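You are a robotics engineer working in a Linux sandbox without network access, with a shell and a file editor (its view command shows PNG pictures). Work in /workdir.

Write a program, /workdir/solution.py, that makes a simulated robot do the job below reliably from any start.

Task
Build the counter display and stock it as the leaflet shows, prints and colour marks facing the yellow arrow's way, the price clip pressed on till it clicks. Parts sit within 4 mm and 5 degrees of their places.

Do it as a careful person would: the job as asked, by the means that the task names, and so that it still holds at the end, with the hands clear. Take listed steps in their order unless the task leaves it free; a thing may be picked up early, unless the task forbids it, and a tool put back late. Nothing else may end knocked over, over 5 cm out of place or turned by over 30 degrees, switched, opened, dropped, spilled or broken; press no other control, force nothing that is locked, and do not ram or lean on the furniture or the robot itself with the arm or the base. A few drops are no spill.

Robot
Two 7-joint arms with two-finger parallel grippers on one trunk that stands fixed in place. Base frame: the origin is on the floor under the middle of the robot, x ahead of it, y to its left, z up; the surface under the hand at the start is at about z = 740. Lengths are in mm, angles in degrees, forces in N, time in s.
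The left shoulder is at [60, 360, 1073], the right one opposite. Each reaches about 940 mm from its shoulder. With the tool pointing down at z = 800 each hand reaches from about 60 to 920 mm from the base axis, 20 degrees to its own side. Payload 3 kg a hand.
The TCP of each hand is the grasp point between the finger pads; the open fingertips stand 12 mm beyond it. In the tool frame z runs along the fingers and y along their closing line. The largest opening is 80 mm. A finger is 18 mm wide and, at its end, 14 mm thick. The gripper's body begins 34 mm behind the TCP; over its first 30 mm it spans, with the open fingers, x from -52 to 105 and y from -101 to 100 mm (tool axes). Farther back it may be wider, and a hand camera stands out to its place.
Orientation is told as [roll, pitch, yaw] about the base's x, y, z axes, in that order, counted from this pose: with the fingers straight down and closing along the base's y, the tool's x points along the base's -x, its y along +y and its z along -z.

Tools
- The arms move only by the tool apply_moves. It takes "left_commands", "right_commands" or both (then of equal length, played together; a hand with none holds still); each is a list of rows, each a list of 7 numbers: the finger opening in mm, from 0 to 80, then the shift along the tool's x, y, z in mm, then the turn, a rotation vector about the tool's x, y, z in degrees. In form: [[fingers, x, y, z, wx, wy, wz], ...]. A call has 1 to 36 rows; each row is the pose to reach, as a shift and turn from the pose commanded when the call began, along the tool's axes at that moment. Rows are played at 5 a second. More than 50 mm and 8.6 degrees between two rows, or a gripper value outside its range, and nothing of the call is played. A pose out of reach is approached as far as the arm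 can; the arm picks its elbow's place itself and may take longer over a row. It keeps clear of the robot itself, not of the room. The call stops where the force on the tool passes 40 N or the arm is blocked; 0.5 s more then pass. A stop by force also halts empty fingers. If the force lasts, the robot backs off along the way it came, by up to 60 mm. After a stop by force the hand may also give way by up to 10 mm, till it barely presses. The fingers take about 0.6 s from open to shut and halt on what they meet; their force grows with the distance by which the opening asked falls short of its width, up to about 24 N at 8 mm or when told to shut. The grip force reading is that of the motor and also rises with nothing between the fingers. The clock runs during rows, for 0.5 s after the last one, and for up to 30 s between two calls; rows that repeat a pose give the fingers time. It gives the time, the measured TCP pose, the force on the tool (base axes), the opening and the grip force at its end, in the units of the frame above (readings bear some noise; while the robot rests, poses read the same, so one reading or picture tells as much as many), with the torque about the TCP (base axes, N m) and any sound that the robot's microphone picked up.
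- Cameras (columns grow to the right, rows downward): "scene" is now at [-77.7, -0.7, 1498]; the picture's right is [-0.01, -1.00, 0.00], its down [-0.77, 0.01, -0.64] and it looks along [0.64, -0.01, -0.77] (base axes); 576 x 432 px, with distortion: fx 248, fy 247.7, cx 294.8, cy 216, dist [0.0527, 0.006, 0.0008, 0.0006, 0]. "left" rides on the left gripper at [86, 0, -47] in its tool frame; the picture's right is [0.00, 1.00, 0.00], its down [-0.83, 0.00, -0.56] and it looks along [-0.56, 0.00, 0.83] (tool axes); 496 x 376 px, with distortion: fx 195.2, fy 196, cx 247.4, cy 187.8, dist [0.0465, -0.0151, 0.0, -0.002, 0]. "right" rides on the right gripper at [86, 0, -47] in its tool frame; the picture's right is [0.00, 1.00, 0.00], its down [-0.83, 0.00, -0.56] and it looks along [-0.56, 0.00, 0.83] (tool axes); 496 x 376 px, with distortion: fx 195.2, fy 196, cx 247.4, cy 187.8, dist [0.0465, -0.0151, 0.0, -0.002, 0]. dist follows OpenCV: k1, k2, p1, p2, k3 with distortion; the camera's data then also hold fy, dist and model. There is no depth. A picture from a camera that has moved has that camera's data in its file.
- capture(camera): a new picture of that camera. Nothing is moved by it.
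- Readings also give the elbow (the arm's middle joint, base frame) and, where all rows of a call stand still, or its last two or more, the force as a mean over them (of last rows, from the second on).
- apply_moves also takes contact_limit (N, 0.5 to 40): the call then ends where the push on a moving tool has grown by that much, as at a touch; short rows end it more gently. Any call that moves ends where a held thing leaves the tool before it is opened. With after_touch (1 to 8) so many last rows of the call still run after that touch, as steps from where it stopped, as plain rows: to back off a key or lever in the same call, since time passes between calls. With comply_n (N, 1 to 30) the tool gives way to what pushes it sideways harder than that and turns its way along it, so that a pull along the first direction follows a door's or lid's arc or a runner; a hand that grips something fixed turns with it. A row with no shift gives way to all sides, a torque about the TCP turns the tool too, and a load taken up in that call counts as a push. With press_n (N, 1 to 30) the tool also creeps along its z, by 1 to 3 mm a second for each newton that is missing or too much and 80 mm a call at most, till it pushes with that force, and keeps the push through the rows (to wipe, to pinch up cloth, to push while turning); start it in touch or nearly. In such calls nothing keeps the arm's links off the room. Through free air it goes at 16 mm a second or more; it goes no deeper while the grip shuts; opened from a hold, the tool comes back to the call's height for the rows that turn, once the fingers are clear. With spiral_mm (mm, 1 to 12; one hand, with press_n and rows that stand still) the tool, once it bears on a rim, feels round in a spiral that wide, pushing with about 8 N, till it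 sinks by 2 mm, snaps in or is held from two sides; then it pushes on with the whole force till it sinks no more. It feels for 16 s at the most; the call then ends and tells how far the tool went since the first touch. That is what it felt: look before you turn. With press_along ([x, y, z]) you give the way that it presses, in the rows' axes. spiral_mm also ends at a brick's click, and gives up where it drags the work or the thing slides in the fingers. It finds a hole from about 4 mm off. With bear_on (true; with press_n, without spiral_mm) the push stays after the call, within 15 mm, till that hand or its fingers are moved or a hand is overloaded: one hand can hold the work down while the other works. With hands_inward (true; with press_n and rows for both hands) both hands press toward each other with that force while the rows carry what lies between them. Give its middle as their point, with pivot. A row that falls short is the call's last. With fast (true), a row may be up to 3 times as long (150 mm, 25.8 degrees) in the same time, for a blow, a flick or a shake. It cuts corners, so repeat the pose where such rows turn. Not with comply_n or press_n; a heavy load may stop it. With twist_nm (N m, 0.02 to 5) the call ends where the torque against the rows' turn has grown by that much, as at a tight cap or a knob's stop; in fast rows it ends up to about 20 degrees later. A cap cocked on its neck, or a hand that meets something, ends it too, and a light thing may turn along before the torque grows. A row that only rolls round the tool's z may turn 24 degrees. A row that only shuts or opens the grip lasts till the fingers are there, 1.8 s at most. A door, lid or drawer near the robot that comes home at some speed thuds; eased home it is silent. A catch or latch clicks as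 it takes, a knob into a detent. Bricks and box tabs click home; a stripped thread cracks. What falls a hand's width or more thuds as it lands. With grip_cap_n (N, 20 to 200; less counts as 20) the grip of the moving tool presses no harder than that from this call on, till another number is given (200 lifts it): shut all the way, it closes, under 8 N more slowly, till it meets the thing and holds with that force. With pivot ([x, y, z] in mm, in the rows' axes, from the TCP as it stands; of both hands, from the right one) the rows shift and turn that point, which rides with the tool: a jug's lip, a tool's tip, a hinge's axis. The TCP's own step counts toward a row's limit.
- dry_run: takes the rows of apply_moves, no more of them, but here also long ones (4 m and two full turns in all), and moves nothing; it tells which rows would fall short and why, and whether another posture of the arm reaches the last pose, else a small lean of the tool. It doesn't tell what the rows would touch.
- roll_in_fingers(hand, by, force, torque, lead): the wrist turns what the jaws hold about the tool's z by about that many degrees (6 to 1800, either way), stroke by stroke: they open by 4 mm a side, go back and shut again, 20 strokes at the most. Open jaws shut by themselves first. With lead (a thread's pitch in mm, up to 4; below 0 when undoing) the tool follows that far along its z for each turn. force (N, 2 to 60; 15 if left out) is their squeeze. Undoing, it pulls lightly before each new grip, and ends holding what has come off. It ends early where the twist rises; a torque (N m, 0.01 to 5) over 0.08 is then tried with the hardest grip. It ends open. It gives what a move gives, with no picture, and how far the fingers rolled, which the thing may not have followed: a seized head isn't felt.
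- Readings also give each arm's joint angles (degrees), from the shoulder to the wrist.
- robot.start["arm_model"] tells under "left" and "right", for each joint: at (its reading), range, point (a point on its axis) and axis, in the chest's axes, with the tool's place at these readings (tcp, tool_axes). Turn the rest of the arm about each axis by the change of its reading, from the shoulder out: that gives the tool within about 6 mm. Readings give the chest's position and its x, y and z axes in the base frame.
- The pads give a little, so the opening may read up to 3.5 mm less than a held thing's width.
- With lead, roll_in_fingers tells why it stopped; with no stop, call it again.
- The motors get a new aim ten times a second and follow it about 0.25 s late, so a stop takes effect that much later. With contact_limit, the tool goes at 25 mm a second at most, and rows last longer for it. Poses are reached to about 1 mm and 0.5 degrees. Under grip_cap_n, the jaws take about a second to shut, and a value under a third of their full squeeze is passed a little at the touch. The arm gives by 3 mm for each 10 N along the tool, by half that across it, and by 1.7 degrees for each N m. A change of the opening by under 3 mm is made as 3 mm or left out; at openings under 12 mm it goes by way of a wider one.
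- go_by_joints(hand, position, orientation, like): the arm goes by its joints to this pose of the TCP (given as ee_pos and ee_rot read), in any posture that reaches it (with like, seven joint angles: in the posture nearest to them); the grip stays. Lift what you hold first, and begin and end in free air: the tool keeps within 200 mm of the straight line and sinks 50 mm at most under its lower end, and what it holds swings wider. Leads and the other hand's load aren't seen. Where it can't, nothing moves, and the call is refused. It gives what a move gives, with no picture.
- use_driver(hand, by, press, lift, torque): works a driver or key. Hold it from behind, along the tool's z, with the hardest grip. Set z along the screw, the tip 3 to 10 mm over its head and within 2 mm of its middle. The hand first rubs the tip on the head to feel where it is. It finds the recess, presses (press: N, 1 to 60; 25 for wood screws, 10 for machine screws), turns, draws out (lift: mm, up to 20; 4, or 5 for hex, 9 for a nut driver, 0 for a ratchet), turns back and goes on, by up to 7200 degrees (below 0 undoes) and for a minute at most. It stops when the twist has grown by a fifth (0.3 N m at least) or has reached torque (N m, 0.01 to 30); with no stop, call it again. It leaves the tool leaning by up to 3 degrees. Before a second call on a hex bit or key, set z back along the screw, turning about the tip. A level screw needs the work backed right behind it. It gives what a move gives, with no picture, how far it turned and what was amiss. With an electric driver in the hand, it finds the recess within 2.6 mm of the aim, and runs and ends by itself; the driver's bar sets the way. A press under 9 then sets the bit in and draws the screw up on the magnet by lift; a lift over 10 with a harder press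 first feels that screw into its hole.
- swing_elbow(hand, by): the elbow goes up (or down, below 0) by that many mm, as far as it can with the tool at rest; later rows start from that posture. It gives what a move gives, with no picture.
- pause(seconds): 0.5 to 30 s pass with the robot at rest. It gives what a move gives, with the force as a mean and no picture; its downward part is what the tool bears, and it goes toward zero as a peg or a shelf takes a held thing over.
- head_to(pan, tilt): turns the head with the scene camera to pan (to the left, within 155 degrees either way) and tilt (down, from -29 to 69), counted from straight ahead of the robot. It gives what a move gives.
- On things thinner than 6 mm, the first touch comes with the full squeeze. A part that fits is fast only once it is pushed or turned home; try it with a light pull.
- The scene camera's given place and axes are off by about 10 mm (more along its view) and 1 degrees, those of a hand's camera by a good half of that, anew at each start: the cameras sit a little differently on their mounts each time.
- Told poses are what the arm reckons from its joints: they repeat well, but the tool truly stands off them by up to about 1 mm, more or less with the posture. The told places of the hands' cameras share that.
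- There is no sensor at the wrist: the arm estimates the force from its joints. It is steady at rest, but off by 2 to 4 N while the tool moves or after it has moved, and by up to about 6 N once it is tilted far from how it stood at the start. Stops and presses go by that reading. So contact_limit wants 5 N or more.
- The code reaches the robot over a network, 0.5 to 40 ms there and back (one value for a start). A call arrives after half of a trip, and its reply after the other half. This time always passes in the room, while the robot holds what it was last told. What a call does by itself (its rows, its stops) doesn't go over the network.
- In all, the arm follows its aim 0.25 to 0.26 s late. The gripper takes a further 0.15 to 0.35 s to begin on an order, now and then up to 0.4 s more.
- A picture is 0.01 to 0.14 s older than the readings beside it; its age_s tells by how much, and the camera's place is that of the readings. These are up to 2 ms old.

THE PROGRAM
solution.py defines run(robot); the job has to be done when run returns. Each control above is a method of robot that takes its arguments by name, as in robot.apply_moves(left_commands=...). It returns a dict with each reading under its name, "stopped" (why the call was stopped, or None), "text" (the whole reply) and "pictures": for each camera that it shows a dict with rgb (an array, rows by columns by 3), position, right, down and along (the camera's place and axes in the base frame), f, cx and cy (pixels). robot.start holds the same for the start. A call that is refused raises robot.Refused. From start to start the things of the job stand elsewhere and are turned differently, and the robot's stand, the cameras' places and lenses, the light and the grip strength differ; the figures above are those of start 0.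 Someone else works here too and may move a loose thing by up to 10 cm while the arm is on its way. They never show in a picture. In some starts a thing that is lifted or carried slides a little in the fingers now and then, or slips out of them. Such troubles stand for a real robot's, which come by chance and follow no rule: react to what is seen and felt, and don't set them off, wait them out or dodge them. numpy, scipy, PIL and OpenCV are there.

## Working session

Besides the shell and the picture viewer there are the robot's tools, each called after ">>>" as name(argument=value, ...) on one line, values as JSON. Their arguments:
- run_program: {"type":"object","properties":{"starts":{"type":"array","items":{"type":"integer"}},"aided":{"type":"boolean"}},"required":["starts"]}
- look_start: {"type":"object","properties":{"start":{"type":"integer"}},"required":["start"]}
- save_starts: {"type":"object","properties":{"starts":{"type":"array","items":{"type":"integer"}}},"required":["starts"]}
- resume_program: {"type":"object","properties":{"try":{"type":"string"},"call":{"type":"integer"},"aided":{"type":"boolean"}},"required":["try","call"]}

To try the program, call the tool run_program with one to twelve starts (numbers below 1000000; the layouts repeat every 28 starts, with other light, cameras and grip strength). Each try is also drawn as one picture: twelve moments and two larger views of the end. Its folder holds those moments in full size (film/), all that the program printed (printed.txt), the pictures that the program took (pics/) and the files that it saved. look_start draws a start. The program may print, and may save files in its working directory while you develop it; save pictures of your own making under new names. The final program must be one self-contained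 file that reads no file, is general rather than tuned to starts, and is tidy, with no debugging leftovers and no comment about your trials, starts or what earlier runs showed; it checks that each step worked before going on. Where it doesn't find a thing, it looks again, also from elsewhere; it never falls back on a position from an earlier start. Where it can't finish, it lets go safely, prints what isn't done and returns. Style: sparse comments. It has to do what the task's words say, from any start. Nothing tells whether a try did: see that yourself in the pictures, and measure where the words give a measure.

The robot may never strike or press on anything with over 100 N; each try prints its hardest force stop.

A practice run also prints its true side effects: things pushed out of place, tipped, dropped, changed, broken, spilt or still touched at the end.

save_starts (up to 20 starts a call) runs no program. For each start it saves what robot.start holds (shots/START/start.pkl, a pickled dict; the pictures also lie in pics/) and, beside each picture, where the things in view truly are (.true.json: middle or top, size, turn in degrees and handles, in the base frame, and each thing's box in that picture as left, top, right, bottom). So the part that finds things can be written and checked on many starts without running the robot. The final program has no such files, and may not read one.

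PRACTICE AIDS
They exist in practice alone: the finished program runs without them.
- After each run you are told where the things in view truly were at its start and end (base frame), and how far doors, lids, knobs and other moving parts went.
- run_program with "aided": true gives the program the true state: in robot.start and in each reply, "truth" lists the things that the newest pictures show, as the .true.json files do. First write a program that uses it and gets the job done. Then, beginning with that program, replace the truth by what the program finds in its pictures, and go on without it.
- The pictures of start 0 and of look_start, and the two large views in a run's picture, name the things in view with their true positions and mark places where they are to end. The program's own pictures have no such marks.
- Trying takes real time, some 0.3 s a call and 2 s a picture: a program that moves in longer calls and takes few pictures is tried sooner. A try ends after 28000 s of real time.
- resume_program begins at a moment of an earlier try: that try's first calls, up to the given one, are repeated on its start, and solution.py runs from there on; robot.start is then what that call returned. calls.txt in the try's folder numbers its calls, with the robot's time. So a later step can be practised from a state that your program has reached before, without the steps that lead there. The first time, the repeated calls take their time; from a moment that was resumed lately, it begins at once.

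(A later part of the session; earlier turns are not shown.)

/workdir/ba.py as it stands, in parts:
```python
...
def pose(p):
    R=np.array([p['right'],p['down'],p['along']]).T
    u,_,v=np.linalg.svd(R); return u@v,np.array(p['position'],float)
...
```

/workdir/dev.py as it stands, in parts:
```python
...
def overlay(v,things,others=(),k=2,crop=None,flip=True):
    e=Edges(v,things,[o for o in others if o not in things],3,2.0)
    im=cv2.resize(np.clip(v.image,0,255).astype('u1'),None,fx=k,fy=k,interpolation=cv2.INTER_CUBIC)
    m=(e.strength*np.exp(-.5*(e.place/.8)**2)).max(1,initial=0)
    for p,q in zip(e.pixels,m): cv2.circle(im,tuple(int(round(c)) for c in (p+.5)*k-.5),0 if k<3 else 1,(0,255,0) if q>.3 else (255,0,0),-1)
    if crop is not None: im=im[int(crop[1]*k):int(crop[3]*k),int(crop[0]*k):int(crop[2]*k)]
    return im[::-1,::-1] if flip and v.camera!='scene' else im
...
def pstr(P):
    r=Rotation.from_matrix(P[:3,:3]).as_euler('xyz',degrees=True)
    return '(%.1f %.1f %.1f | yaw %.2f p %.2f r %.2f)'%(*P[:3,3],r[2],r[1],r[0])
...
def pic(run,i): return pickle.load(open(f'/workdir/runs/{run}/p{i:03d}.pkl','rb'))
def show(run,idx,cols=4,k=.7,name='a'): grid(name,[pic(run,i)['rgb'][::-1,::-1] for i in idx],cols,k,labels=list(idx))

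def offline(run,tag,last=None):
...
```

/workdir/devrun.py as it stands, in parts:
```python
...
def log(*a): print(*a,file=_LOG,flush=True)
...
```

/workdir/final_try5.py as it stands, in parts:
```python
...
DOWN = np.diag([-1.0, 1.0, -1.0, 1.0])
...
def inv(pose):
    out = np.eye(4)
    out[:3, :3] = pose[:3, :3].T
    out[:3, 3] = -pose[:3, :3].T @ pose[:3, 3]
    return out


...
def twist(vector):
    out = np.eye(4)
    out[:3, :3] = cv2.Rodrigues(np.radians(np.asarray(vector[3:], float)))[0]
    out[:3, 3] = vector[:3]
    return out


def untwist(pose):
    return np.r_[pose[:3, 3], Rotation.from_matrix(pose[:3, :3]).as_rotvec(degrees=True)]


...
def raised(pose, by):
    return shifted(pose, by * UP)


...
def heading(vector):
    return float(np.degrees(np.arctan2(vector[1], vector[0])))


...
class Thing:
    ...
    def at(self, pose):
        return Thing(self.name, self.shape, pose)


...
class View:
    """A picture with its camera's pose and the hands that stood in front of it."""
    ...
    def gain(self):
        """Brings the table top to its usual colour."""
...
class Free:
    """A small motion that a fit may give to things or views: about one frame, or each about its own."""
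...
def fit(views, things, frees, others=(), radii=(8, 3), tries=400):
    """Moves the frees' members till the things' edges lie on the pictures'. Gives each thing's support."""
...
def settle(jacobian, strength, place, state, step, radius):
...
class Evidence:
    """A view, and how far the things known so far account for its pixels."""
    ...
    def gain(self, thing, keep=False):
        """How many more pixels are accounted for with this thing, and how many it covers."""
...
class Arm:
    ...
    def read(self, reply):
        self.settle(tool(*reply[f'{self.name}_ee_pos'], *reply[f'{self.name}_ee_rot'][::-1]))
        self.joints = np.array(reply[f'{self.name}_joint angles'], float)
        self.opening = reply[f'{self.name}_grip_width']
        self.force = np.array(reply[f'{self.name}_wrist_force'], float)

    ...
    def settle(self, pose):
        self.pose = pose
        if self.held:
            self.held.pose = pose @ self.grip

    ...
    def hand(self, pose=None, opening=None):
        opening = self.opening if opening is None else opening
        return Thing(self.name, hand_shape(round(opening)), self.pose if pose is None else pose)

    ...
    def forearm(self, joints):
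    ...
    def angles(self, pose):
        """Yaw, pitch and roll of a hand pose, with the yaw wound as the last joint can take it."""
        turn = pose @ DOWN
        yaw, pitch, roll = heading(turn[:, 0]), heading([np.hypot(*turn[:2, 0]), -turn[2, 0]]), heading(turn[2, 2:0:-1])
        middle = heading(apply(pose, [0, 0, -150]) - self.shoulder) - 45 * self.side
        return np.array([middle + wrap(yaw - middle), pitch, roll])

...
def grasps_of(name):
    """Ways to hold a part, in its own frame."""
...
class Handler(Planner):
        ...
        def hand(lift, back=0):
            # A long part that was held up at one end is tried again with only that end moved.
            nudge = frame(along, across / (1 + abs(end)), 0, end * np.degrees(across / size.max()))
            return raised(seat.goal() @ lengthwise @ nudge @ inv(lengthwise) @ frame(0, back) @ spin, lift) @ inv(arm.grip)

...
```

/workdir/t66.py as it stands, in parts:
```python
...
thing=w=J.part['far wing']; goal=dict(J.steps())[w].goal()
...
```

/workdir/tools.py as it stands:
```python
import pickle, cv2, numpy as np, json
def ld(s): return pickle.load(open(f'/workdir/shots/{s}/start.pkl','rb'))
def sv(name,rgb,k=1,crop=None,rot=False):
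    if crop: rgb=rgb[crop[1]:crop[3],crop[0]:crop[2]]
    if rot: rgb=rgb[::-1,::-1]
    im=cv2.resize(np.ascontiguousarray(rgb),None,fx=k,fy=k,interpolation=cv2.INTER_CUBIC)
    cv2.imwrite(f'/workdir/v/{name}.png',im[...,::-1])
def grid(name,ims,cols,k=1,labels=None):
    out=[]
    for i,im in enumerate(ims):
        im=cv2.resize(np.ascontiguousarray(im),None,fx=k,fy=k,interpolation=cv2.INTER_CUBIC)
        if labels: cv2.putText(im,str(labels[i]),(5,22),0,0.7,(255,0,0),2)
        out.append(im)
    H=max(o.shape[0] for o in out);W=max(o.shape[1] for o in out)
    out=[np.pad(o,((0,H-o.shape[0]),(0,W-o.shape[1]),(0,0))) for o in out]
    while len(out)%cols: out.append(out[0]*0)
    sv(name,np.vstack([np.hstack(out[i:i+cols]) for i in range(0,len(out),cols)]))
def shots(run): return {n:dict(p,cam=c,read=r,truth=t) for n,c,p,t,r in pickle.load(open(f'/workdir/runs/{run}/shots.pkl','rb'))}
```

```bash
cd /workdir && grep -n -E "^#(19[6-9]|20[0-9]|21[0-9]|22[0-9]|23[0-3]) " runs/065_start262/log.txt | grep -v "dry every" | cut -c1-220
```

```text
313:#196 apply l t347 n3 [323.9, 441.8, 885.2] [9.9, 15.3, 0.1] w 33.6 F [-1.5, 2.9, -1.0]  
316:#198 apply l t350 n2 [323.9, 441.9, 885.1] [9.9, 15.4, 0.1] w 21.6 F [-1.5, 2.9, -1.1] {'grip_cap_n': 200} 
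318:#200 apply l t355 n22 [419.4, 431.3, 890.0] [-132.7, 9.6, 0.2] w 21.6 F [-1.8, 0.9, -1.1]  
319:#201 apply l t358 n10 [443.6, 428.7, 847.1] [-170.1, 7.9, 0.2] w 21.6 F [-1.9, 1.5, 0.1]  
320:#202 capture left -> p037
322:#203 apply l t359 n1 [444.0, 427.5, 824.3] [-170.1, 8.0, 0.2] w 21.6 F [-1.4, 0.5, 0.0]  
323:#204 apply l t362 n15 [444.3, 427.8, 797.4] [-170.1, 7.9, 0.2] w 21.6 F [-1.4, -0.1, 0.7] {'contact_limit': 8} 
324:#205 apply l t363 n2 [444.3, 427.8, 797.4] [-170.1, 7.9, 0.2] w 3.6 F [-1.4, -0.1, 0.6]  
325:#206 apply l t365 n4 [444.0, 427.4, 810.6] [-170.1, 7.9, 0.2] w 3.6 F [-1.6, 1.3, 0.8] {'contact_limit': 20} 
327:#208 apply l t371 n28 [474.4, 226.2, 1094.5] [-25.0, 10.5, -3.6] w 3.4 F [-2.1, 1.9, 0.1]  
328:#209 apply l t375 n20 [498.1, 67.1, 1089.6] [89.4, 12.5, -7.0] w 3.4 F [0.0, -1.4, -0.1]  
329:#210 capture left -> p038
332:#212 apply l t381 n13 [506.3, 60.8, 987.6] [90.5, 9.8, -3.0] w 3.4 F [-2.5, 0.4, 2.0]  stopped in row 11 (left hand): the force on the tool passed its limit at 40 N (the reading
333:#213 pause r t382 n0 [429.6, -570.1, 1140.6] [0.0, -0.2, 0.1] w 80.0 F [-1.9, 1.0, -0.4] {'seconds': 0.5} 
336:#215 apply l t387 n21 [498.9, 669.0, 1097.5] [158.1, 14.3, -9.7] w 3.4 F [-3.0, -1.6, -0.5]  
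338:#217 apply r t395 n29 [459.2, 83.4, 951.7] [135.0, -1.0, -0.1] w 80.0 F [-0.6, -1.3, -0.6]  
339:#218 capture right -> p039
341:#220 apply r t400 n15 [315.6, 53.1, 928.5] [45.1, -14.0, -0.3] w 80.0 F [-1.1, -0.3, -1.5]  
342:#221 capture right -> p040
345:#223 apply r t405 n16 [429.9, -570.0, 1140.2] [0.1, -0.2, 0.1] w 80.0 F [-0.5, -0.3, -2.3]  
347:#225 apply l t408 n16 [496.8, 65.7, 1091.0] [89.3, 12.6, -6.5] w 3.4 F [-1.3, 1.1, -2.2]  
348:#226 capture left -> p041
352:#228 apply l t415 n18 [625.4, 125.0, 925.3] [29.8, -4.1, -0.8] w 3.4 F [-3.3, 2.4, 2.7]  stopped in row 13 (left hand): the force on the tool passed its limit at 40 N (the reading
353:#229 pause r t416 n0 [429.7, -569.9, 1140.4] [0.1, -0.2, 0.0] w 80.0 F [-1.0, -0.5, -0.8] {'seconds': 0.5} 
356:#231 apply l t422 n28 [493.3, 359.5, 1074.9] [-117.4, 5.9, 0.1] w 3.4 F [-2.1, -0.9, -0.4]  
357:#232 apply l t424 n9 [444.8, 428.7, 1089.9] [-170.0, 8.3, 0.4] w 3.4 F [-1.0, -1.6, 0.6]  
358:#233 capture left -> p042
```

```bash
cd /workdir && cat dev.py; cat fp.py; cat src/e_arm.py
```

```text
import warnings; warnings.filterwarnings('ignore','Gimbal')
import glob, pickle, time, json
from tools import sv, grid, shots, ld
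for f in sorted(glob.glob('/workdir/src/[a-y]_*.py')): exec(compile(open(f).read(),f,'exec'))
np.set_printoptions(precision=2,suppress=True,linewidth=170)
T0=ConvexHull(rectangle(200,1000,-750,750))
def tpose(r,h): return frame(*r[h+'_ee_pos'],*r[h+'_ee_rot'][::-1])@DOWN
def mkview(p,mount=None,read=None,cam=None,table=None):
    r=read or p['read']; cam=cam or p['cam']
    hands=[Thing(h,hand_shape(round(r[h+'_grip_width'])),tpose(r,h)) for h in('left','right')]
    return View(p,cam,np.eye(4) if mount is None else mount,hands,table or T0)
def overlay(v,things,others=(),k=2,crop=None,flip=True):
    e=Edges(v,things,[o for o in others if o not in things],3,2.0)
    im=cv2.resize(np.clip(v.image,0,255).astype('u1'),None,fx=k,fy=k,interpolation=cv2.INTER_CUBIC)
    m=(e.strength*np.exp(-.5*(e.place/.8)**2)).max(1,initial=0)
    for p,q in zip(e.pixels,m): cv2.circle(im,tuple(int(round(c)) for c in (p+.5)*k-.5),0 if k<3 else 1,(0,255,0) if q>.3 else (255,0,0),-1)
    if crop is not None: im=im[int(crop[1]*k):int(crop[3]*k),int(crop[0]*k):int(crop[2]*k)]
    return im[::-1,::-1] if flip and v.camera!='scene' else im
def render(v,things):
    px=np.mgrid[0:v.size[1],0:v.size[0]].reshape(2,-1).T[:,::-1].astype(float)
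    d,o,m,f=cast(v.pose[:3,3],v.rays(px),things+v.hands)
    return shade(m,f).reshape(v.size[1],v.size[0],3).astype('u1'),m.reshape(v.size[::-1]),f[:,2].reshape(v.size[::-1])
def pstr(P):
    r=Rotation.from_matrix(P[:3,:3]).as_euler('xyz',degrees=True)
    return '(%.1f %.1f %.1f | yaw %.2f p %.2f r %.2f)'%(*P[:3,3],r[2],r[1],r[0])
def fitdims(builder,kw,things,views,others,iters=3,prior=1.5):
    """fit builder's keyword dims given poses"""
    kw=dict(kw); names=list(kw)
    for it in range(iters):
        sh=[builder(i,**kw) for i in range(len(things))]
        for t,s in zip(things,sh): t.shape=s
        sets=[Edges(v,things,[o for o in others if o not in things],4,2.5) for v in views]
        J=[]
        alt=[[builder(i,**dict(kw,**{n:kw[n]+ (.002 if abs(kw[n])<1 and kw[n]!=0 else .05)})) for i in range(len(things))] for n in names]
        for e in sets:
            j=np.zeros((len(e.owner),len(names)))
            for i,t in enumerate(things):
                r=e.owner==i
                for k in range(len(names)):
                    en=alt[k][i].ends[e.edge[r]]; P=en[:,0]+e.share[r,None]*(en[:,1]-en[:,0])
                    j[r,k]=((e.view.project(apply(t.pose,P))-e.pixels[r])*e.normal[r]).sum(1)/.05*prior
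            J.append(j)
        st,m,inf=settle(np.vstack(J),np.vstack([e.strength for e in sets]),np.vstack([e.place for e in sets]),np.zeros(len(names)),np.zeros(len(names)),3)
        for n,s in zip(names,st): kw[n]+=s*prior*(.04 if abs(kw[n])<1 and kw[n]!=0 else 1)
    for i,t in enumerate(things): t.shape=builder(i,**kw)
    print(things[0].name,', '.join('%s=%.2f(%.2f)'%(n,kw[n],s) for n,s in zip(names,np.sqrt(np.diag(np.linalg.inv(inf)))*prior)),'match %.2f'%m.mean())
    return kw
def defaults(f):
    import inspect
    return {k:p.default for k,p in inspect.signature(f).parameters.items() if p.default is not inspect._empty}
LOG=[]
def log(*a): LOG.append(' '.join(map(str,a)))
class Fake:
    class Refused(Exception): pass
    def __init__(s,st): s.start=st
    def dry_run(s,**k): return {'text':''}
def truth(s): return json.load(open(f'/workdir/shots/{s%28}/pics/000_scene.true.json'))['things']
def off(P,mid,T,name):
    c=[t for t in T if t['name']==name]; m=apply(P,mid)
    if not c: return None
    t=min(c,key=lambda t:np.linalg.norm(m-t['centre'])); return np.r_[m-t['centre'],wrap(heading(P[:,0])-t['yaw'])]
def pics(run): return [pickle.load(open(f,'rb')) for f in sorted(glob.glob(f'/workdir/runs/{run}/p[0-9]*.pkl'))]
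def pic(run,i): return pickle.load(open(f'/workdir/runs/{run}/p{i:03d}.pkl','rb'))
def show(run,idx,cols=4,k=.7,name='a'): grid(name,[pic(run,i)['rgb'][::-1,::-1] for i in idx],cols,k,labels=list(idx))

def offline(run,tag,last=None):
    run=sorted(glob.glob(f'/workdir/runs/{run}*'))[0]
    st=pickle.load(open(f'{run}/state_{tag}.pkl','rb')); s0=ld(0)
    start={**s0,**st.get('last',{}),**(last or {})}
    J=Job(Fake(start))
    for n,p,h,pl,*su in st['things']: J.put(J.part[n],p,h and J.part[h],pl); J.part[n].askew=(su+[False,False])[1]
    L=J.part['leaflet']
    if L.pose[2,2]>.99: L.pose=L.pose@frame(0,0,5,roll=-30.7)
    for a,s in zip(J.arms,st['arms']): a.mount,a.camera,a.asked,a.aim,a.moves=s
    for a,(n,g,w) in zip(J.arms,st.get('held',[])): a.held,a.grip,a.width=n and J.part[n],g,w
    J.overviews=[]; J.table=st.get('table',J.table); J.bench.pose=frame(*J.tray.pose[:2,3]-[228,0],TABLE); J.table=ConvexHull(np.maximum(J.table.points,[J.tray.pose[0,3]-208,-np.inf]))
    for a,(im,p) in zip(J.arms,st['over']):
        v=View(s0['pictures'][a.name],a.name,np.eye(4),[],J.table); v.image,v.pose=im,p; J.overviews.append(v)
    return J
def sight_state(run,n):
    """J, arm, hosts, views, truth for a dumped sight"""
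    run=sorted(glob.glob(f'/workdir/runs/{run}*'))[0]; d=pickle.load(open(f'{run}/sight_{n:03d}.pkl','rb')); J=offline(run.split('/')[-1],0); J.things=[]
    for nm,p,h,pl in d['things']: J.put(J.part[nm],p,h and J.part[h],pl)
    arm=getattr(J,d['arm']); views=[]
    for a,p,j in zip(J.arms,d['poses'],d['joints']): a.pose,a.joints=p,j
    arm.held,arm.grip=J.part[d['held']],d['grip']
    if abs(d['shape']-1).max()>1e-6: arm.held.shape=joined((arm.held.usual,np.diag([*d['shape'],1])))
    for i in range(n-d['nv'],n):
        p=pickle.load(open(f'{run}/p{i:03d}.pkl','rb'))
        for a in J.arms: a.opening=p['read'][a.name+'_grip_width']
        a=getattr(J,p['cam']); o=J.other(a); views.append(View(p,a.name,a.mount,[a.hand(),o.hand(),o.forearm(o.joints)],J.table))
    return J,arm,[J.part[h] for h in d['hosts']],views,p['truth'],d
def zoom(v,things,others,at,w=60,k=4):
    c=v.project(at); x0,y0=int(np.clip(c[0]-w,0,v.size[0]-2*w)),int(np.clip(c[1]-w,0,v.size[1]-2*w))
    return overlay(v,things,others,k,(x0,y0,x0+2*w,y0+2*w))
"""python fp.py RUN_startN cols k name... : grid of a run's saved pictures"""
import sys,cv2,glob
from tools import grid
run,cols,k,*names=sys.argv[1:]
fs=[glob.glob(f'runs/{run}/pics/{n}*.png')[0] for n in names]
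grid('a',[cv2.imread(f)[::-1,::-1,::-1] for f in fs],int(cols),float(k),labels=[f.split('/')[-1][:-4] for f in fs])


# ---------------------------------------------------------------- the arms

CAMERA = np.array([86.0, 0.0, -47.0])
CAMERA_DIP = 56.0


class Arm:
    """One arm: its kinematics, its latest readings and what it holds."""

    def __init__(self, name, start):
        self.name, self.side = name, 1 if name == 'left' else -1
        model = start['arm_model'][name]
        chest, rest = np.eye(4), np.eye(4)
        chest[:3, :3], chest[:3, 3] = np.array(start['chest axes']).T, start['chest position']
        rest[:3, :3], rest[:3, 3] = np.array(model['tool_axes']).T, model['tcp']
        self.rest, self.zero = chest @ rest, np.array(model['at'])
        self.points, self.axes = apply(chest, model['point']), np.array(model['axis']) @ chest[:3, :3].T
        self.axes /= np.linalg.norm(self.axes, axis=1)[:, None]
        self.cross = np.cross(np.eye(3), self.axes[:, None])
        self.low, self.high = np.array(model['range']).T
        self.shoulder = self.points[0]
        self.mount = np.eye(4)
        self.held = self.grip = self.width = None
        self.misses = []
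        self.asked = min(80.0, start[f'{name}_grip_width'])
        self.read(start)
        self.aim, self.moves = self.pose, 0
        self.camera = inv(self.pose) @ camera_pose(start['pictures'][name])

    def read(self, reply):
        self.settle(tool(*reply[f'{self.name}_ee_pos'], *reply[f'{self.name}_ee_rot'][::-1]))
        self.joints = np.array(reply[f'{self.name}_joint angles'], float)
        self.opening = reply[f'{self.name}_grip_width']
        self.force = np.array(reply[f'{self.name}_wrist_force'], float)

    @property
    def wound(self):
        """How far the upper arm is twisted, or the forearm beyond what is usual."""
        return max(abs(self.joints[2]), abs(self.joints[4]) - 70)

    def settle(self, pose):
        self.pose = pose
        if self.held:
            self.held.pose = pose @ self.grip

    def release(self):
        thing, self.held = self.held, None
        thing.shape = thing.usual
        return thing

    def hand(self, pose=None, opening=None):
        opening = self.opening if opening is None else opening
        return Thing(self.name, hand_shape(round(opening)), self.pose if pose is None else pose)

    def links(self, joints):
        """The tool's pose and each joint's point and axis."""
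        angle = np.radians(joints - self.zero)[:, None, None]
        turns = np.tile(np.eye(4), (7, 1, 1))
        turns[:, :3, :3] += np.sin(angle) * self.cross + (1 - np.cos(angle)) * self.cross @ self.cross
        turns[:, :3, 3] = self.points - (turns[:, :3, :3] @ self.points[..., None])[..., 0]
        for i in range(1, 7):
            turns[i] = turns[i - 1] @ turns[i]
        spin = turns[:, :3, :3]
        return (turns[6] @ self.rest, (spin @ self.points[..., None])[..., 0] + turns[:, :3, 3],
                (spin @ self.axes[..., None])[..., 0])

    def forearm(self, joints):
        _, points, axes = self.links(joints)
        along = points[4] - points[3]
        across = np.cross(axes[5], along) * self.side
        turn = np.c_[along, np.cross(across, along), across]
        pose = frame(*points[4])
        pose[:3, :3] = turn / np.linalg.norm(turn, axis=0)
        return Thing('forearm', forearm_shape(), pose)

    def angles(self, pose):
        """Yaw, pitch and roll of a hand pose, with the yaw wound as the last joint can take it."""
        turn = pose @ DOWN
        yaw, pitch, roll = heading(turn[:, 0]), heading([np.hypot(*turn[:2, 0]), -turn[2, 0]]), heading(turn[2, 2:0:-1])
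        middle = heading(apply(pose, [0, 0, -150]) - self.shoulder) - 45 * self.side
        return np.array([middle + wrap(yaw - middle), pitch, roll])

    def posture(self, pose):
        """Joint angles that reach the pose with the elbow up, or None, and how strained they are."""
        ahead = heading(apply(pose, [0, 0, -150]) - self.shoulder)
        joints = np.array([-self.side * ahead, 15, 0, 110, 0, 60, self.side * (self.angles(pose)[0] - ahead)], float)
        for _ in range(40):
            now, points, axes = self.links(joints)
            error = np.r_[(pose[:3, 3] - now[:3, 3]) / 300,
                          cv2.Rodrigues(pose[:3, :3] @ now[:3, :3].T)[0].ravel()]
            near = np.exp((self.low - joints) / 9), np.exp((joints - self.high) / 9)
            if np.abs(error).max() < 0.002:
                return joints, float((near[0] + near[1]).sum() * 4 + (joints[2] / 70) ** 2 + (joints[4] / 110) ** 2)
            jacobian = np.r_[np.cross(axes, now[:3, 3] - points).T / 300, axes.T]
            ease = 1 / (1 + 12 * (near[0] + near[1]))
            inverse = (jacobian * ease).T @ np.linalg.inv((jacobian * ease) @ jacobian.T + 1e-3 * np.eye(6))
            wish = 0.25 * (near[0] - near[1]) - 0.2 * np.radians(joints) * [0, 0, 1, 0, 0, 0, 0]
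            step = np.degrees(inverse @ (error - jacobian @ wish) + wish)
            joints = np.clip(joints + step * min(1, 25 / np.abs(step).max()), self.low + 3, self.high - 3)
        return None, np.inf

    def eased(self, pose):
        """A pose, leant toward the shoulder as far as it takes to reach it."""
        ahead = frame(*pose[:3, 3], heading(pose[:3, 3] - self.shoulder))
        leant = (ahead @ frame(pitch=-lean) @ inv(ahead) @ pose for lean in (0, 8, 16, 24, 32))
        return next((option for option in leant if self.posture(option)[1] < 2.5), pose)

    def steps(self, poses, length, turn):
        """The way through some poses, cut into steps no longer than these."""
        out = []
        for start, end in zip(poses, poses[1:]):
            first, last = self.angles(start), self.angles(end)
            count = int(np.ceil(max(np.linalg.norm(end[:3, 3] - start[:3, 3]) / length,
                                    np.abs(last - first).sum() / turn, 1e-3)))
            out += [tool(*(start[:3, 3] + s * (end[:3, 3] - start[:3, 3])), *(first + s * (last - first)))
                    for s in np.arange(1, count + 1) / count]
        return out


def watching(target, distance, azimuth, dip):
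    """The hand pose whose camera looks at the target."""
    pose = tool(0, 0, 0, azimuth, dip - CAMERA_DIP)
    return shifted(pose, target - distance * frame(0, 0, 0, azimuth, dip)[:3, 0] - apply(pose, CAMERA))
```

```bash
cd /workdir && ls runs/065_start262/pics | sed -n 36,46p; python fp.py 065_start262 3 1 $(ls runs/065_start262/pics | grep png | sed -n 38,43p | sed 's/.png//'); sed -n 305,335p runs/065_start262/log.txt | cut -c1-200
```

```text
064_right.png
077_left.json
077_left.png
084_left.json
084_left.png
098_right.json
098_right.png
099_left.json
099_left.png
1004_right.json
1004_right.png
  recheck header 0.42 [-2.5  0.1 -0.   0.1  0.   0.2]
#189 apply l t333 n1 [402.8, 455.0, 861.7] [9.9, 14.9, 0.1] w 33.7 F [-2.8, 1.2, 2.5]  
#190 apply l t337 n17 [402.6, 456.1, 835.1] [9.9, 14.9, 0.1] w 33.7 F [-0.2, 2.4, 0.1] {'contact_limit': 8} 
#191 apply l t338 n2 [402.7, 456.1, 835.2] [9.8, 15.3, 0.1] w 3.6 F [0.4, 1.6, 1.0]  
#192 apply l t343 n19 [323.9, 442.8, 835.1] [9.8, 15.4, 0.1] w 3.6 F [-2.7, 0.3, -0.5] {'contact_limit': 18} 
#193 apply l t344 n2 [324.0, 442.8, 835.1] [9.9, 15.4, 0.1] w 3.6 F [-2.5, 0.2, 0.0]  
#194 apply l t345 n2 [324.0, 442.8, 835.1] [9.9, 15.4, 0.1] w 33.6 F [-2.4, 0.2, -0.9]  
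#195 apply l t346 n2 [323.8, 442.0, 857.3] [9.9, 15.3, 0.1] w 33.6 F [-1.0, 1.6, -0.3] {'contact_limit': 12} 
#196 apply l t347 n3 [323.9, 441.8, 885.2] [9.9, 15.3, 0.1] w 33.6 F [-1.5, 2.9, -1.0]  
#197 dry every row is in reach
  plan brace left 9.6 (75.0 0.0 48.0 | 180.0 8.0 0.0) of 3
#198 apply l t350 n2 [323.9, 441.9, 885.1] [9.9, 15.4, 0.1] w 21.6 F [-1.5, 2.9, -1.1] {'grip_cap_n': 200} 
#199 dry every row is in reach
#200 apply l t355 n22 [419.4, 431.3, 890.0] [-132.7, 9.6, 0.2] w 21.6 F [-1.8, 0.9, -1.1]  
#201 apply l t358 n10 [443.6, 428.7, 847.1] [-170.1, 7.9, 0.2] w 21.6 F [-1.9, 1.5, 0.1]  
#202 capture left -> p037
  recheck brace 0.42 [ 0.  -0.3 -0.   0.2  0.  -0.1]
#203 apply l t359 n1 [444.0, 427.5, 824.3] [-170.1, 8.0, 0.2] w 21.6 F [-1.4, 0.5, 0.0]  
#204 apply l t362 n15 [444.3, 427.8, 797.4] [-170.1, 7.9, 0.2] w 21.6 F [-1.4, -0.1, 0.7] {'contact_limit': 8} 
#205 apply l t363 n2 [444.3, 427.8, 797.4] [-170.1, 7.9, 0.2] w 3.6 F [-1.4, -0.1, 0.6]  
#206 apply l t365 n4 [444.0, 427.4, 810.6] [-170.1, 7.9, 0.2] w 3.6 F [-1.6, 1.3, 0.8] {'contact_limit': 20} 
#207 dry every row is in reach
#208 apply l t371 n28 [474.4, 226.2, 1094.5] [-25.0, 10.5, -3.6] w 3.4 F [-2.1, 1.9, 0.1]  
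#209 apply l t375 n20 [498.1, 67.1, 1089.6] [89.4, 12.5, -7.0] w 3.4 F [0.0, -1.4, -0.1]  
#210 capture left -> p038
  held still 0.27 0.01 0.27 slid 0.29 0.10 0.30 [ 2.6  0.3 15.8  1.1  0.1  0.6]
#211 dry every row is in reach
#212 apply l t381 n13 [506.3, 60.8, 987.6] [90.5, 9.8, -3.0] w 3.4 F [-2.5, 0.4, 2.0]  stopped in row 11 (left hand): the force on the tool passed its limit at 40 N (the reading
#213 pause r t382 n0 [429.6, -570.1, 1140.6] [0.0, -0.2, 0.1] w 80.0 F [-1.9, 1.0, -0.4] {'seconds': 0.5} 
  TROUBLE the left hand was stopped on its way: stopped in row 11 (left hand): the force on the tool passed its limit at 40 N (the readings are from after the stop); the commanded pose is now the meas
#214 dry every row is in reach
```

View /workdir/v/a.png

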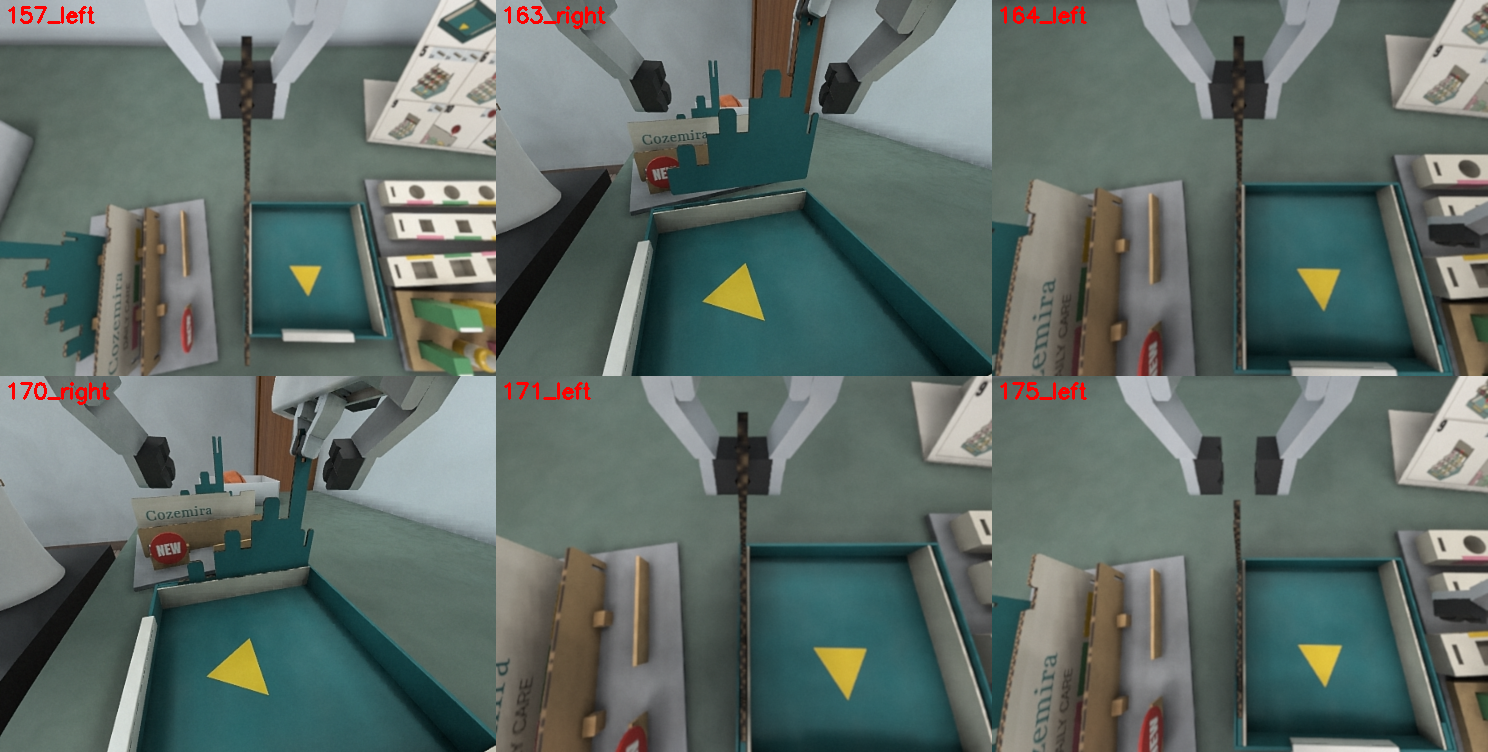

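```bash
cd /workdir && cat > t90.py <<'E'
from dev import *
show('065_start262',[37,38,39,40,41,42],3,1)
E
python t90.py
```

```text
(no output)
```

View /workdir/v/a.png

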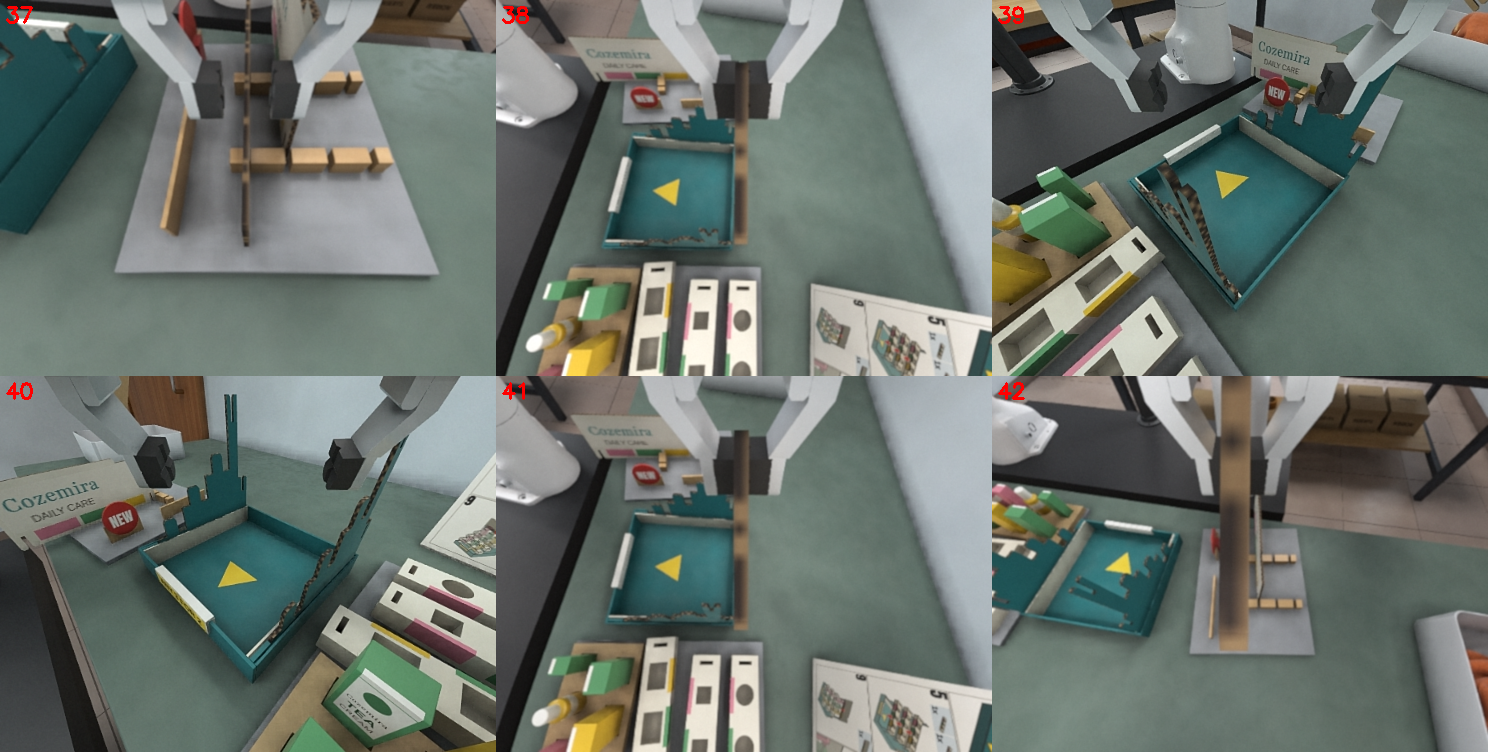

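```bash
cd /workdir && cat > t91.py <<'E'
from dev import *
run='065_start262'
J=offline(run,3); arm=J.left; thing=J.brace
g=[g for g in grasps_of('brace') if abs(g.pose[0,3]-75)<1 and abs(g.pose[2,3]-48)<1]
for x in g: print(pstr(x.pose@DOWN))
g=[x for x in g if abs(abs(heading((x.pose@DOWN)[:,0]))-180)<1 and abs(arm.angles(x.pose)[1]-8)<1][0]
ims=[]
for n in (38,41,42):
    p=pic(run,n); arm.read(p['read']); J.right.read(p['read'])
    arm.held,arm.grip=thing,inv(g.pose); arm.settle(arm.pose); thing.host=None
    v=View(p,'left',arm.mount,[arm.hand(),J.right.hand(),J.right.forearm(J.right.joints)],J.table)
    others=[t for t in J.things if t is not thing]
    ev=Evidence(v,others); area=ev.gain(thing)[1]+200
    res=[]
    for turn in range(-60,61,6):
        best=None
        for down in (-5,0,5,10,16):
          for aside in (-5,0,5):
            t=thing.at(raised(arm.pose@twist([aside,0,0,0,turn,0])@arm.grip,-down))
            s,c=fit([v],[t],[Free([t],(2,.4,2,.6,2.5,.6),arm.pose)],others,(10,4,2.5),100)[t]
            gained,covered=ev.gain(t)
            m=s*min(1,.6+.5*covered/area)+gained/area
            if best is None or m>best[0]: best=(m,s,c,gained/area,covered/area,untwist(inv(arm.pose)@t.pose@inv(thing.pose)@arm.pose),t)
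        res.append(best)
        if turn>=-12: print(n,turn,'%.2f %.2f %d %.2f %.2f'%best[:5],best[5])
    b=max(res,key=lambda r:r[0]); ims.append(overlay(v,[b[6]],others,2))
grid('a',ims,3,.5)
E
python t91.py
```

```text
(75.0 0.0 48.0 | yaw 0.00 p 0.00 r 0.00)
(75.0 0.0 48.0 | yaw 0.00 p 15.00 r 0.00)
(75.0 0.0 48.0 | yaw 0.00 p -15.00 r 0.00)
(75.0 0.0 48.0 | yaw 0.00 p 30.00 r 0.00)
(75.0 0.0 48.0 | yaw 0.00 p -30.00 r 0.00)
(75.0 0.0 48.0 | yaw 0.00 p 45.00 r 0.00)
(75.0 0.0 48.0 | yaw 0.00 p -45.00 r 0.00)
(75.0 0.0 48.0 | yaw 0.00 p 8.00 r 0.00)
(75.0 0.0 48.0 | yaw 0.00 p -8.00 r 0.00)
(75.0 0.0 48.0 | yaw 180.00 p 0.00 r 0.00)
(75.0 0.0 48.0 | yaw 180.00 p 15.00 r 0.00)
(75.0 0.0 48.0 | yaw 180.00 p -15.00 r 0.00)
(75.0 0.0 48.0 | yaw 180.00 p 30.00 r 0.00)
(75.0 0.0 48.0 | yaw 180.00 p -30.00 r 0.00)
(75.0 0.0 48.0 | yaw 180.00 p 45.00 r 0.00)
(75.0 0.0 48.0 | yaw 180.00 p -45.00 r 0.00)
(75.0 0.0 48.0 | yaw 180.00 p 8.00 r 0.00)
(75.0 0.0 48.0 | yaw 180.00 p -8.00 r 0.00)
38 -12 0.44 0.36 174 0.08 0.94 [ 5.8   0.62 14.61  1.29 -8.59  0.61]
38 -6 0.45 0.36 149 0.09 0.92 [ 3.8   0.59 15.36  1.25 -4.74  0.64]
38 0 0.39 0.28 183 0.11 0.87 [ 3.86  0.35 14.52  0.67  1.66  0.51]
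38 6 0.40 0.31 81 0.08 0.87 [-0.59  0.56  4.57  0.06  7.41  0.06]
38 12 0.42 0.28 175 0.14 0.81 [-2.5   0.3  15.52  0.61 12.11  0.48]
38 18 0.48 0.31 157 0.17 0.80 [-2.57  0.33 14.87  0.6  18.83  0.48]
38 24 0.63 0.42 136 0.23 0.72 [-5.52  0.23 15.48  0.48 25.41  0.56]
38 30 0.71 0.48 130 0.25 0.72 [-7.23  0.25 13.63  0.53 28.93  0.62]
38 36 0.71 0.46 143 0.26 0.75 [-7.36  0.19 15.29  0.44 37.83  0.68]
38 42 0.73 0.46 135 0.29 0.71 [-9.54  0.16 13.42  0.31 44.77  0.7 ]
38 48 0.67 0.45 141 0.22 0.84 [-8.69  0.4  14.92  0.66 49.59  0.59]
38 54 0.61 0.40 144 0.21 0.94 [-5.37  0.28 15.99  0.43 52.69  0.64]
38 60 0.42 0.40 146 0.02 0.93 [-10.75   0.25  15.56   0.53  57.11   0.64]
41 -12 0.42 0.34 135 0.08 0.85 [ -2.38  -0.12  14.73   1.77 -10.74   0.75]
41 -6 0.45 0.28 186 0.17 1.03 [ 3.91  0.04 14.5   1.88 -3.28  0.87]
41 0 0.49 0.29 166 0.20 1.06 [ 2.61  0.07 13.79  1.84  0.72  0.89]
41 6 0.51 0.29 182 0.22 0.98 [ 3.73 -0.45  8.08  0.66  6.38  0.69]
41 12 0.55 0.26 189 0.29 1.11 [ 3.97 -0.06 15.27  1.47 12.95  0.82]
41 18 0.62 0.29 179 0.33 1.13 [ 3.72 -0.13 15.03  1.72 19.07  1.01]
41 24 0.79 0.41 130 0.38 0.97 [-0.73 -0.28 16.1   1.15 25.09  0.82]
41 30 0.83 0.45 141 0.38 0.85 [-7.28 -0.33 14.38  1.17 31.6   0.89]
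41 36 0.88 0.46 160 0.41 0.87 [-7.13 -0.4  13.83  0.98 39.26  0.91]
41 42 0.87 0.47 157 0.40 0.86 [-8.16 -0.4  14.47  0.97 45.9   0.94]
41 48 0.92 0.46 163 0.45 0.95 [-4.7  -0.53 15.66  0.72 49.07  0.93]
41 54 0.84 0.44 167 0.40 1.09 [ 0.17 -0.66 16.9   0.26 53.13  0.89]
41 60 0.73 0.41 164 0.32 1.23 [ 0.86 -0.66 15.25  0.18 54.36  0.86]
42 -12 0.53 0.17 53 0.36 0.87 [  6.24  -0.83  -0.42  -0.1  -11.51  -0.65]
42 -6 0.52 0.20 53 0.33 1.05 [ 6.86 -0.56 -4.89  0.98 -3.95 -0.59]
42 0 0.49 0.19 59 0.30 1.07 [ 6.41 -0.38 -5.23  0.91  1.38 -0.63]
42 6 0.50 0.20 69 0.31 1.15 [ 5.8  -0.21 -5.45  1.31  7.81 -0.49]
42 12 0.52 0.29 77 0.22 0.92 [-3.83 -0.21 -5.16  1.44 13.34 -0.69]
42 18 0.57 0.27 100 0.30 1.02 [ 0.49 -0.11 -4.96  1.31 19.15 -0.55]
42 24 0.67 0.37 81 0.30 0.86 [-4.3  -0.08 -5.03  1.26 25.02 -0.61]
42 30 0.79 0.27 105 0.52 1.35 [ 7.1   0.04 -4.96  0.78 31.18 -0.16]
42 36 0.89 0.32 119 0.57 2.17 [ 6.95  0.12 -8.53  0.73 35.41 -0.01]
42 42 0.95 0.29 125 0.65 2.44 [ 7.73  0.14 -8.36  0.41 42.91  0.08]
42 48 1.05 0.31 123 0.74 2.59 [ 7.83  0.14 -7.62  0.15 49.22  0.14]
42 54 1.56 0.56 116 1.01 2.93 [ 9.3   0.08 -4.65 -0.59 61.33  0.3 ]
42 60 1.36 0.52 101 0.84 2.53 [ 6.43  0.06 -5.66 -0.69 62.34  0.3 ]
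```

```bash
cd /workdir && cat > t92.py <<'E'
import glob,re
n=0;tot=0
for f in sorted(glob.glob('runs/0[56]*/log.txt')):
    plan=None;last=None;step=None
    for l in open(f):
        if l.startswith('== step'): step=l.split()[2]
        if l.startswith('  plan'): plan=l.strip()
        if 'capture' in l: last=l.split()[-1]
        if l.startswith('  held still') and plan and re.match(r'plan (near wing|far wing|brace|header)',plan):
            w=l.split(); a=[float(x) for x in w[2:5]]; b=[float(x) for x in w[6:9]]
            best=a if a[0]>=b[0] else b; tot+=1
            if best[2]<=0.42: n+=1; print(f.split('/')[1],step,last,plan[5:70],re.sub(r' +',' ',l.strip())[5:])
print(n,tot)
E
python t92.py | cut -c1-200
```

```text
051_start178 2 p033 far wing left 0.7 (0.0 63.5 187.0 | 90.0 15.0 0.0) of 24 still 0.48 0.13 0.36 slid 0.48 0.16 0.39 [-1.6 0.5 0.8 -0.4 0.2 -0.7]
059_start213 1 p037 near wing left 0.9 (0.0 63.5 187.0 | 90.0 0.0 0.0) of 28 still 0.30 -0.08 0.39 slid 0.29 -0.07 0.45 [2.5 0.1 2. 0.5 1.4 0.1]
059_start213 1 p039 near wing left 0.9 (0.0 63.5 187.0 | 90.0 0.0 0.0) of 28 still 0.38 0.00 0.39 slid 0.33 -0.01 0.40 [ 0.4 0.1 -0.3 -0.1 0.2 0.1]
060_start213 2 p050 far wing left 0.4 (0.0 63.5 187.0 | 90.0 0.0 0.0) of 18 still 0.64 0.25 0.40 slid 0.40 0.14 0.33 [ 0.6 0.2 -0.1 0.4 1.1 -0.5]
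061_start217 2 p046 far wing left 11.5 (-11.6 63.5 154.0 | 0.0 -90.0 -0.0) of 8 still -0.35 -0.47 0.12 slid -0.23 -0.51 0.38 [-1.8 -0.5 -6.9 0.2 -2.5 1.9]
063_start226 1 p028 near wing left 9.6 (-7.3 63.5 148.1 | -0.0 51.0 180.0) of 9 still 0.46 0.08 0.38 slid 0.41 0.09 0.38 [-1.2 0.3 1.6 0. 0.6 0.2]
065_start253 3 p048 brace right 5.6 (-60.0 0.0 42.0 | 180.0 -8.0 0.0) of 26 still 0.65 0.31 0.35 slid 0.65 0.32 0.44 [ 1.9 0.1 6.9 -0.5 4.2 0.2]
065_start255 1 p023 near wing left 1.8 (0.0 63.5 187.0 | 90.0 15.0 0.0) of 32 still 0.46 0.07 0.41 slid 0.46 0.07 0.51 [ 0. 0.6 0.7 -0.5 -3.5 -1. ]
065_start255 2 p030 far wing left 0.7 (0.0 63.5 187.0 | 90.0 15.0 0.0) of 26 still 0.46 0.12 0.35 slid 0.44 0.15 0.36 [-4.8 0.8 2.1 -0.3 1.3 -0.7]
065_start259 2 p036 far wing left 10.5 (11.6 63.5 154.0 | 0.0 -90.0 180.0) of 8 still 0.00 -0.40 0.41 slid -0.04 -0.40 0.41 [-0.6 0.1 -0.4 -0.1 -0.1 -0.5]
065_start261 16 p143 header right 3.3 (20.0 0.0 86.0 | 180.0 -15.0 0.0) of 178 still 0.25 -0.06 0.31 slid 0.33 0.04 0.35 [ 0.2 0.3 1.5 0.2 -0.4 -0. ]
065_start262 3 p038 brace left 9.6 (75.0 0.0 48.0 | 180.0 8.0 0.0) of 3 still 0.27 0.01 0.27 slid 0.29 0.10 0.30 [ 2.6 0.3 15.8 1.1 0.1 0.6]
065_start262 3 p041 brace left 9.6 (75.0 0.0 48.0 | 180.0 8.0 0.0) of 3 still 0.31 0.09 0.23 slid 0.43 0.34 0.33 [-1.7 -0. 14.7 1.1 20.7 0.9]
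065_start262 3 p042 brace left 9.6 (75.0 0.0 48.0 | 180.0 8.0 0.0) of 3 still 0.44 0.41 0.03 slid 0.75 0.58 0.38 [-1.4 -1.1 -0.9 1.9 18.9 1.1]
14 770
```

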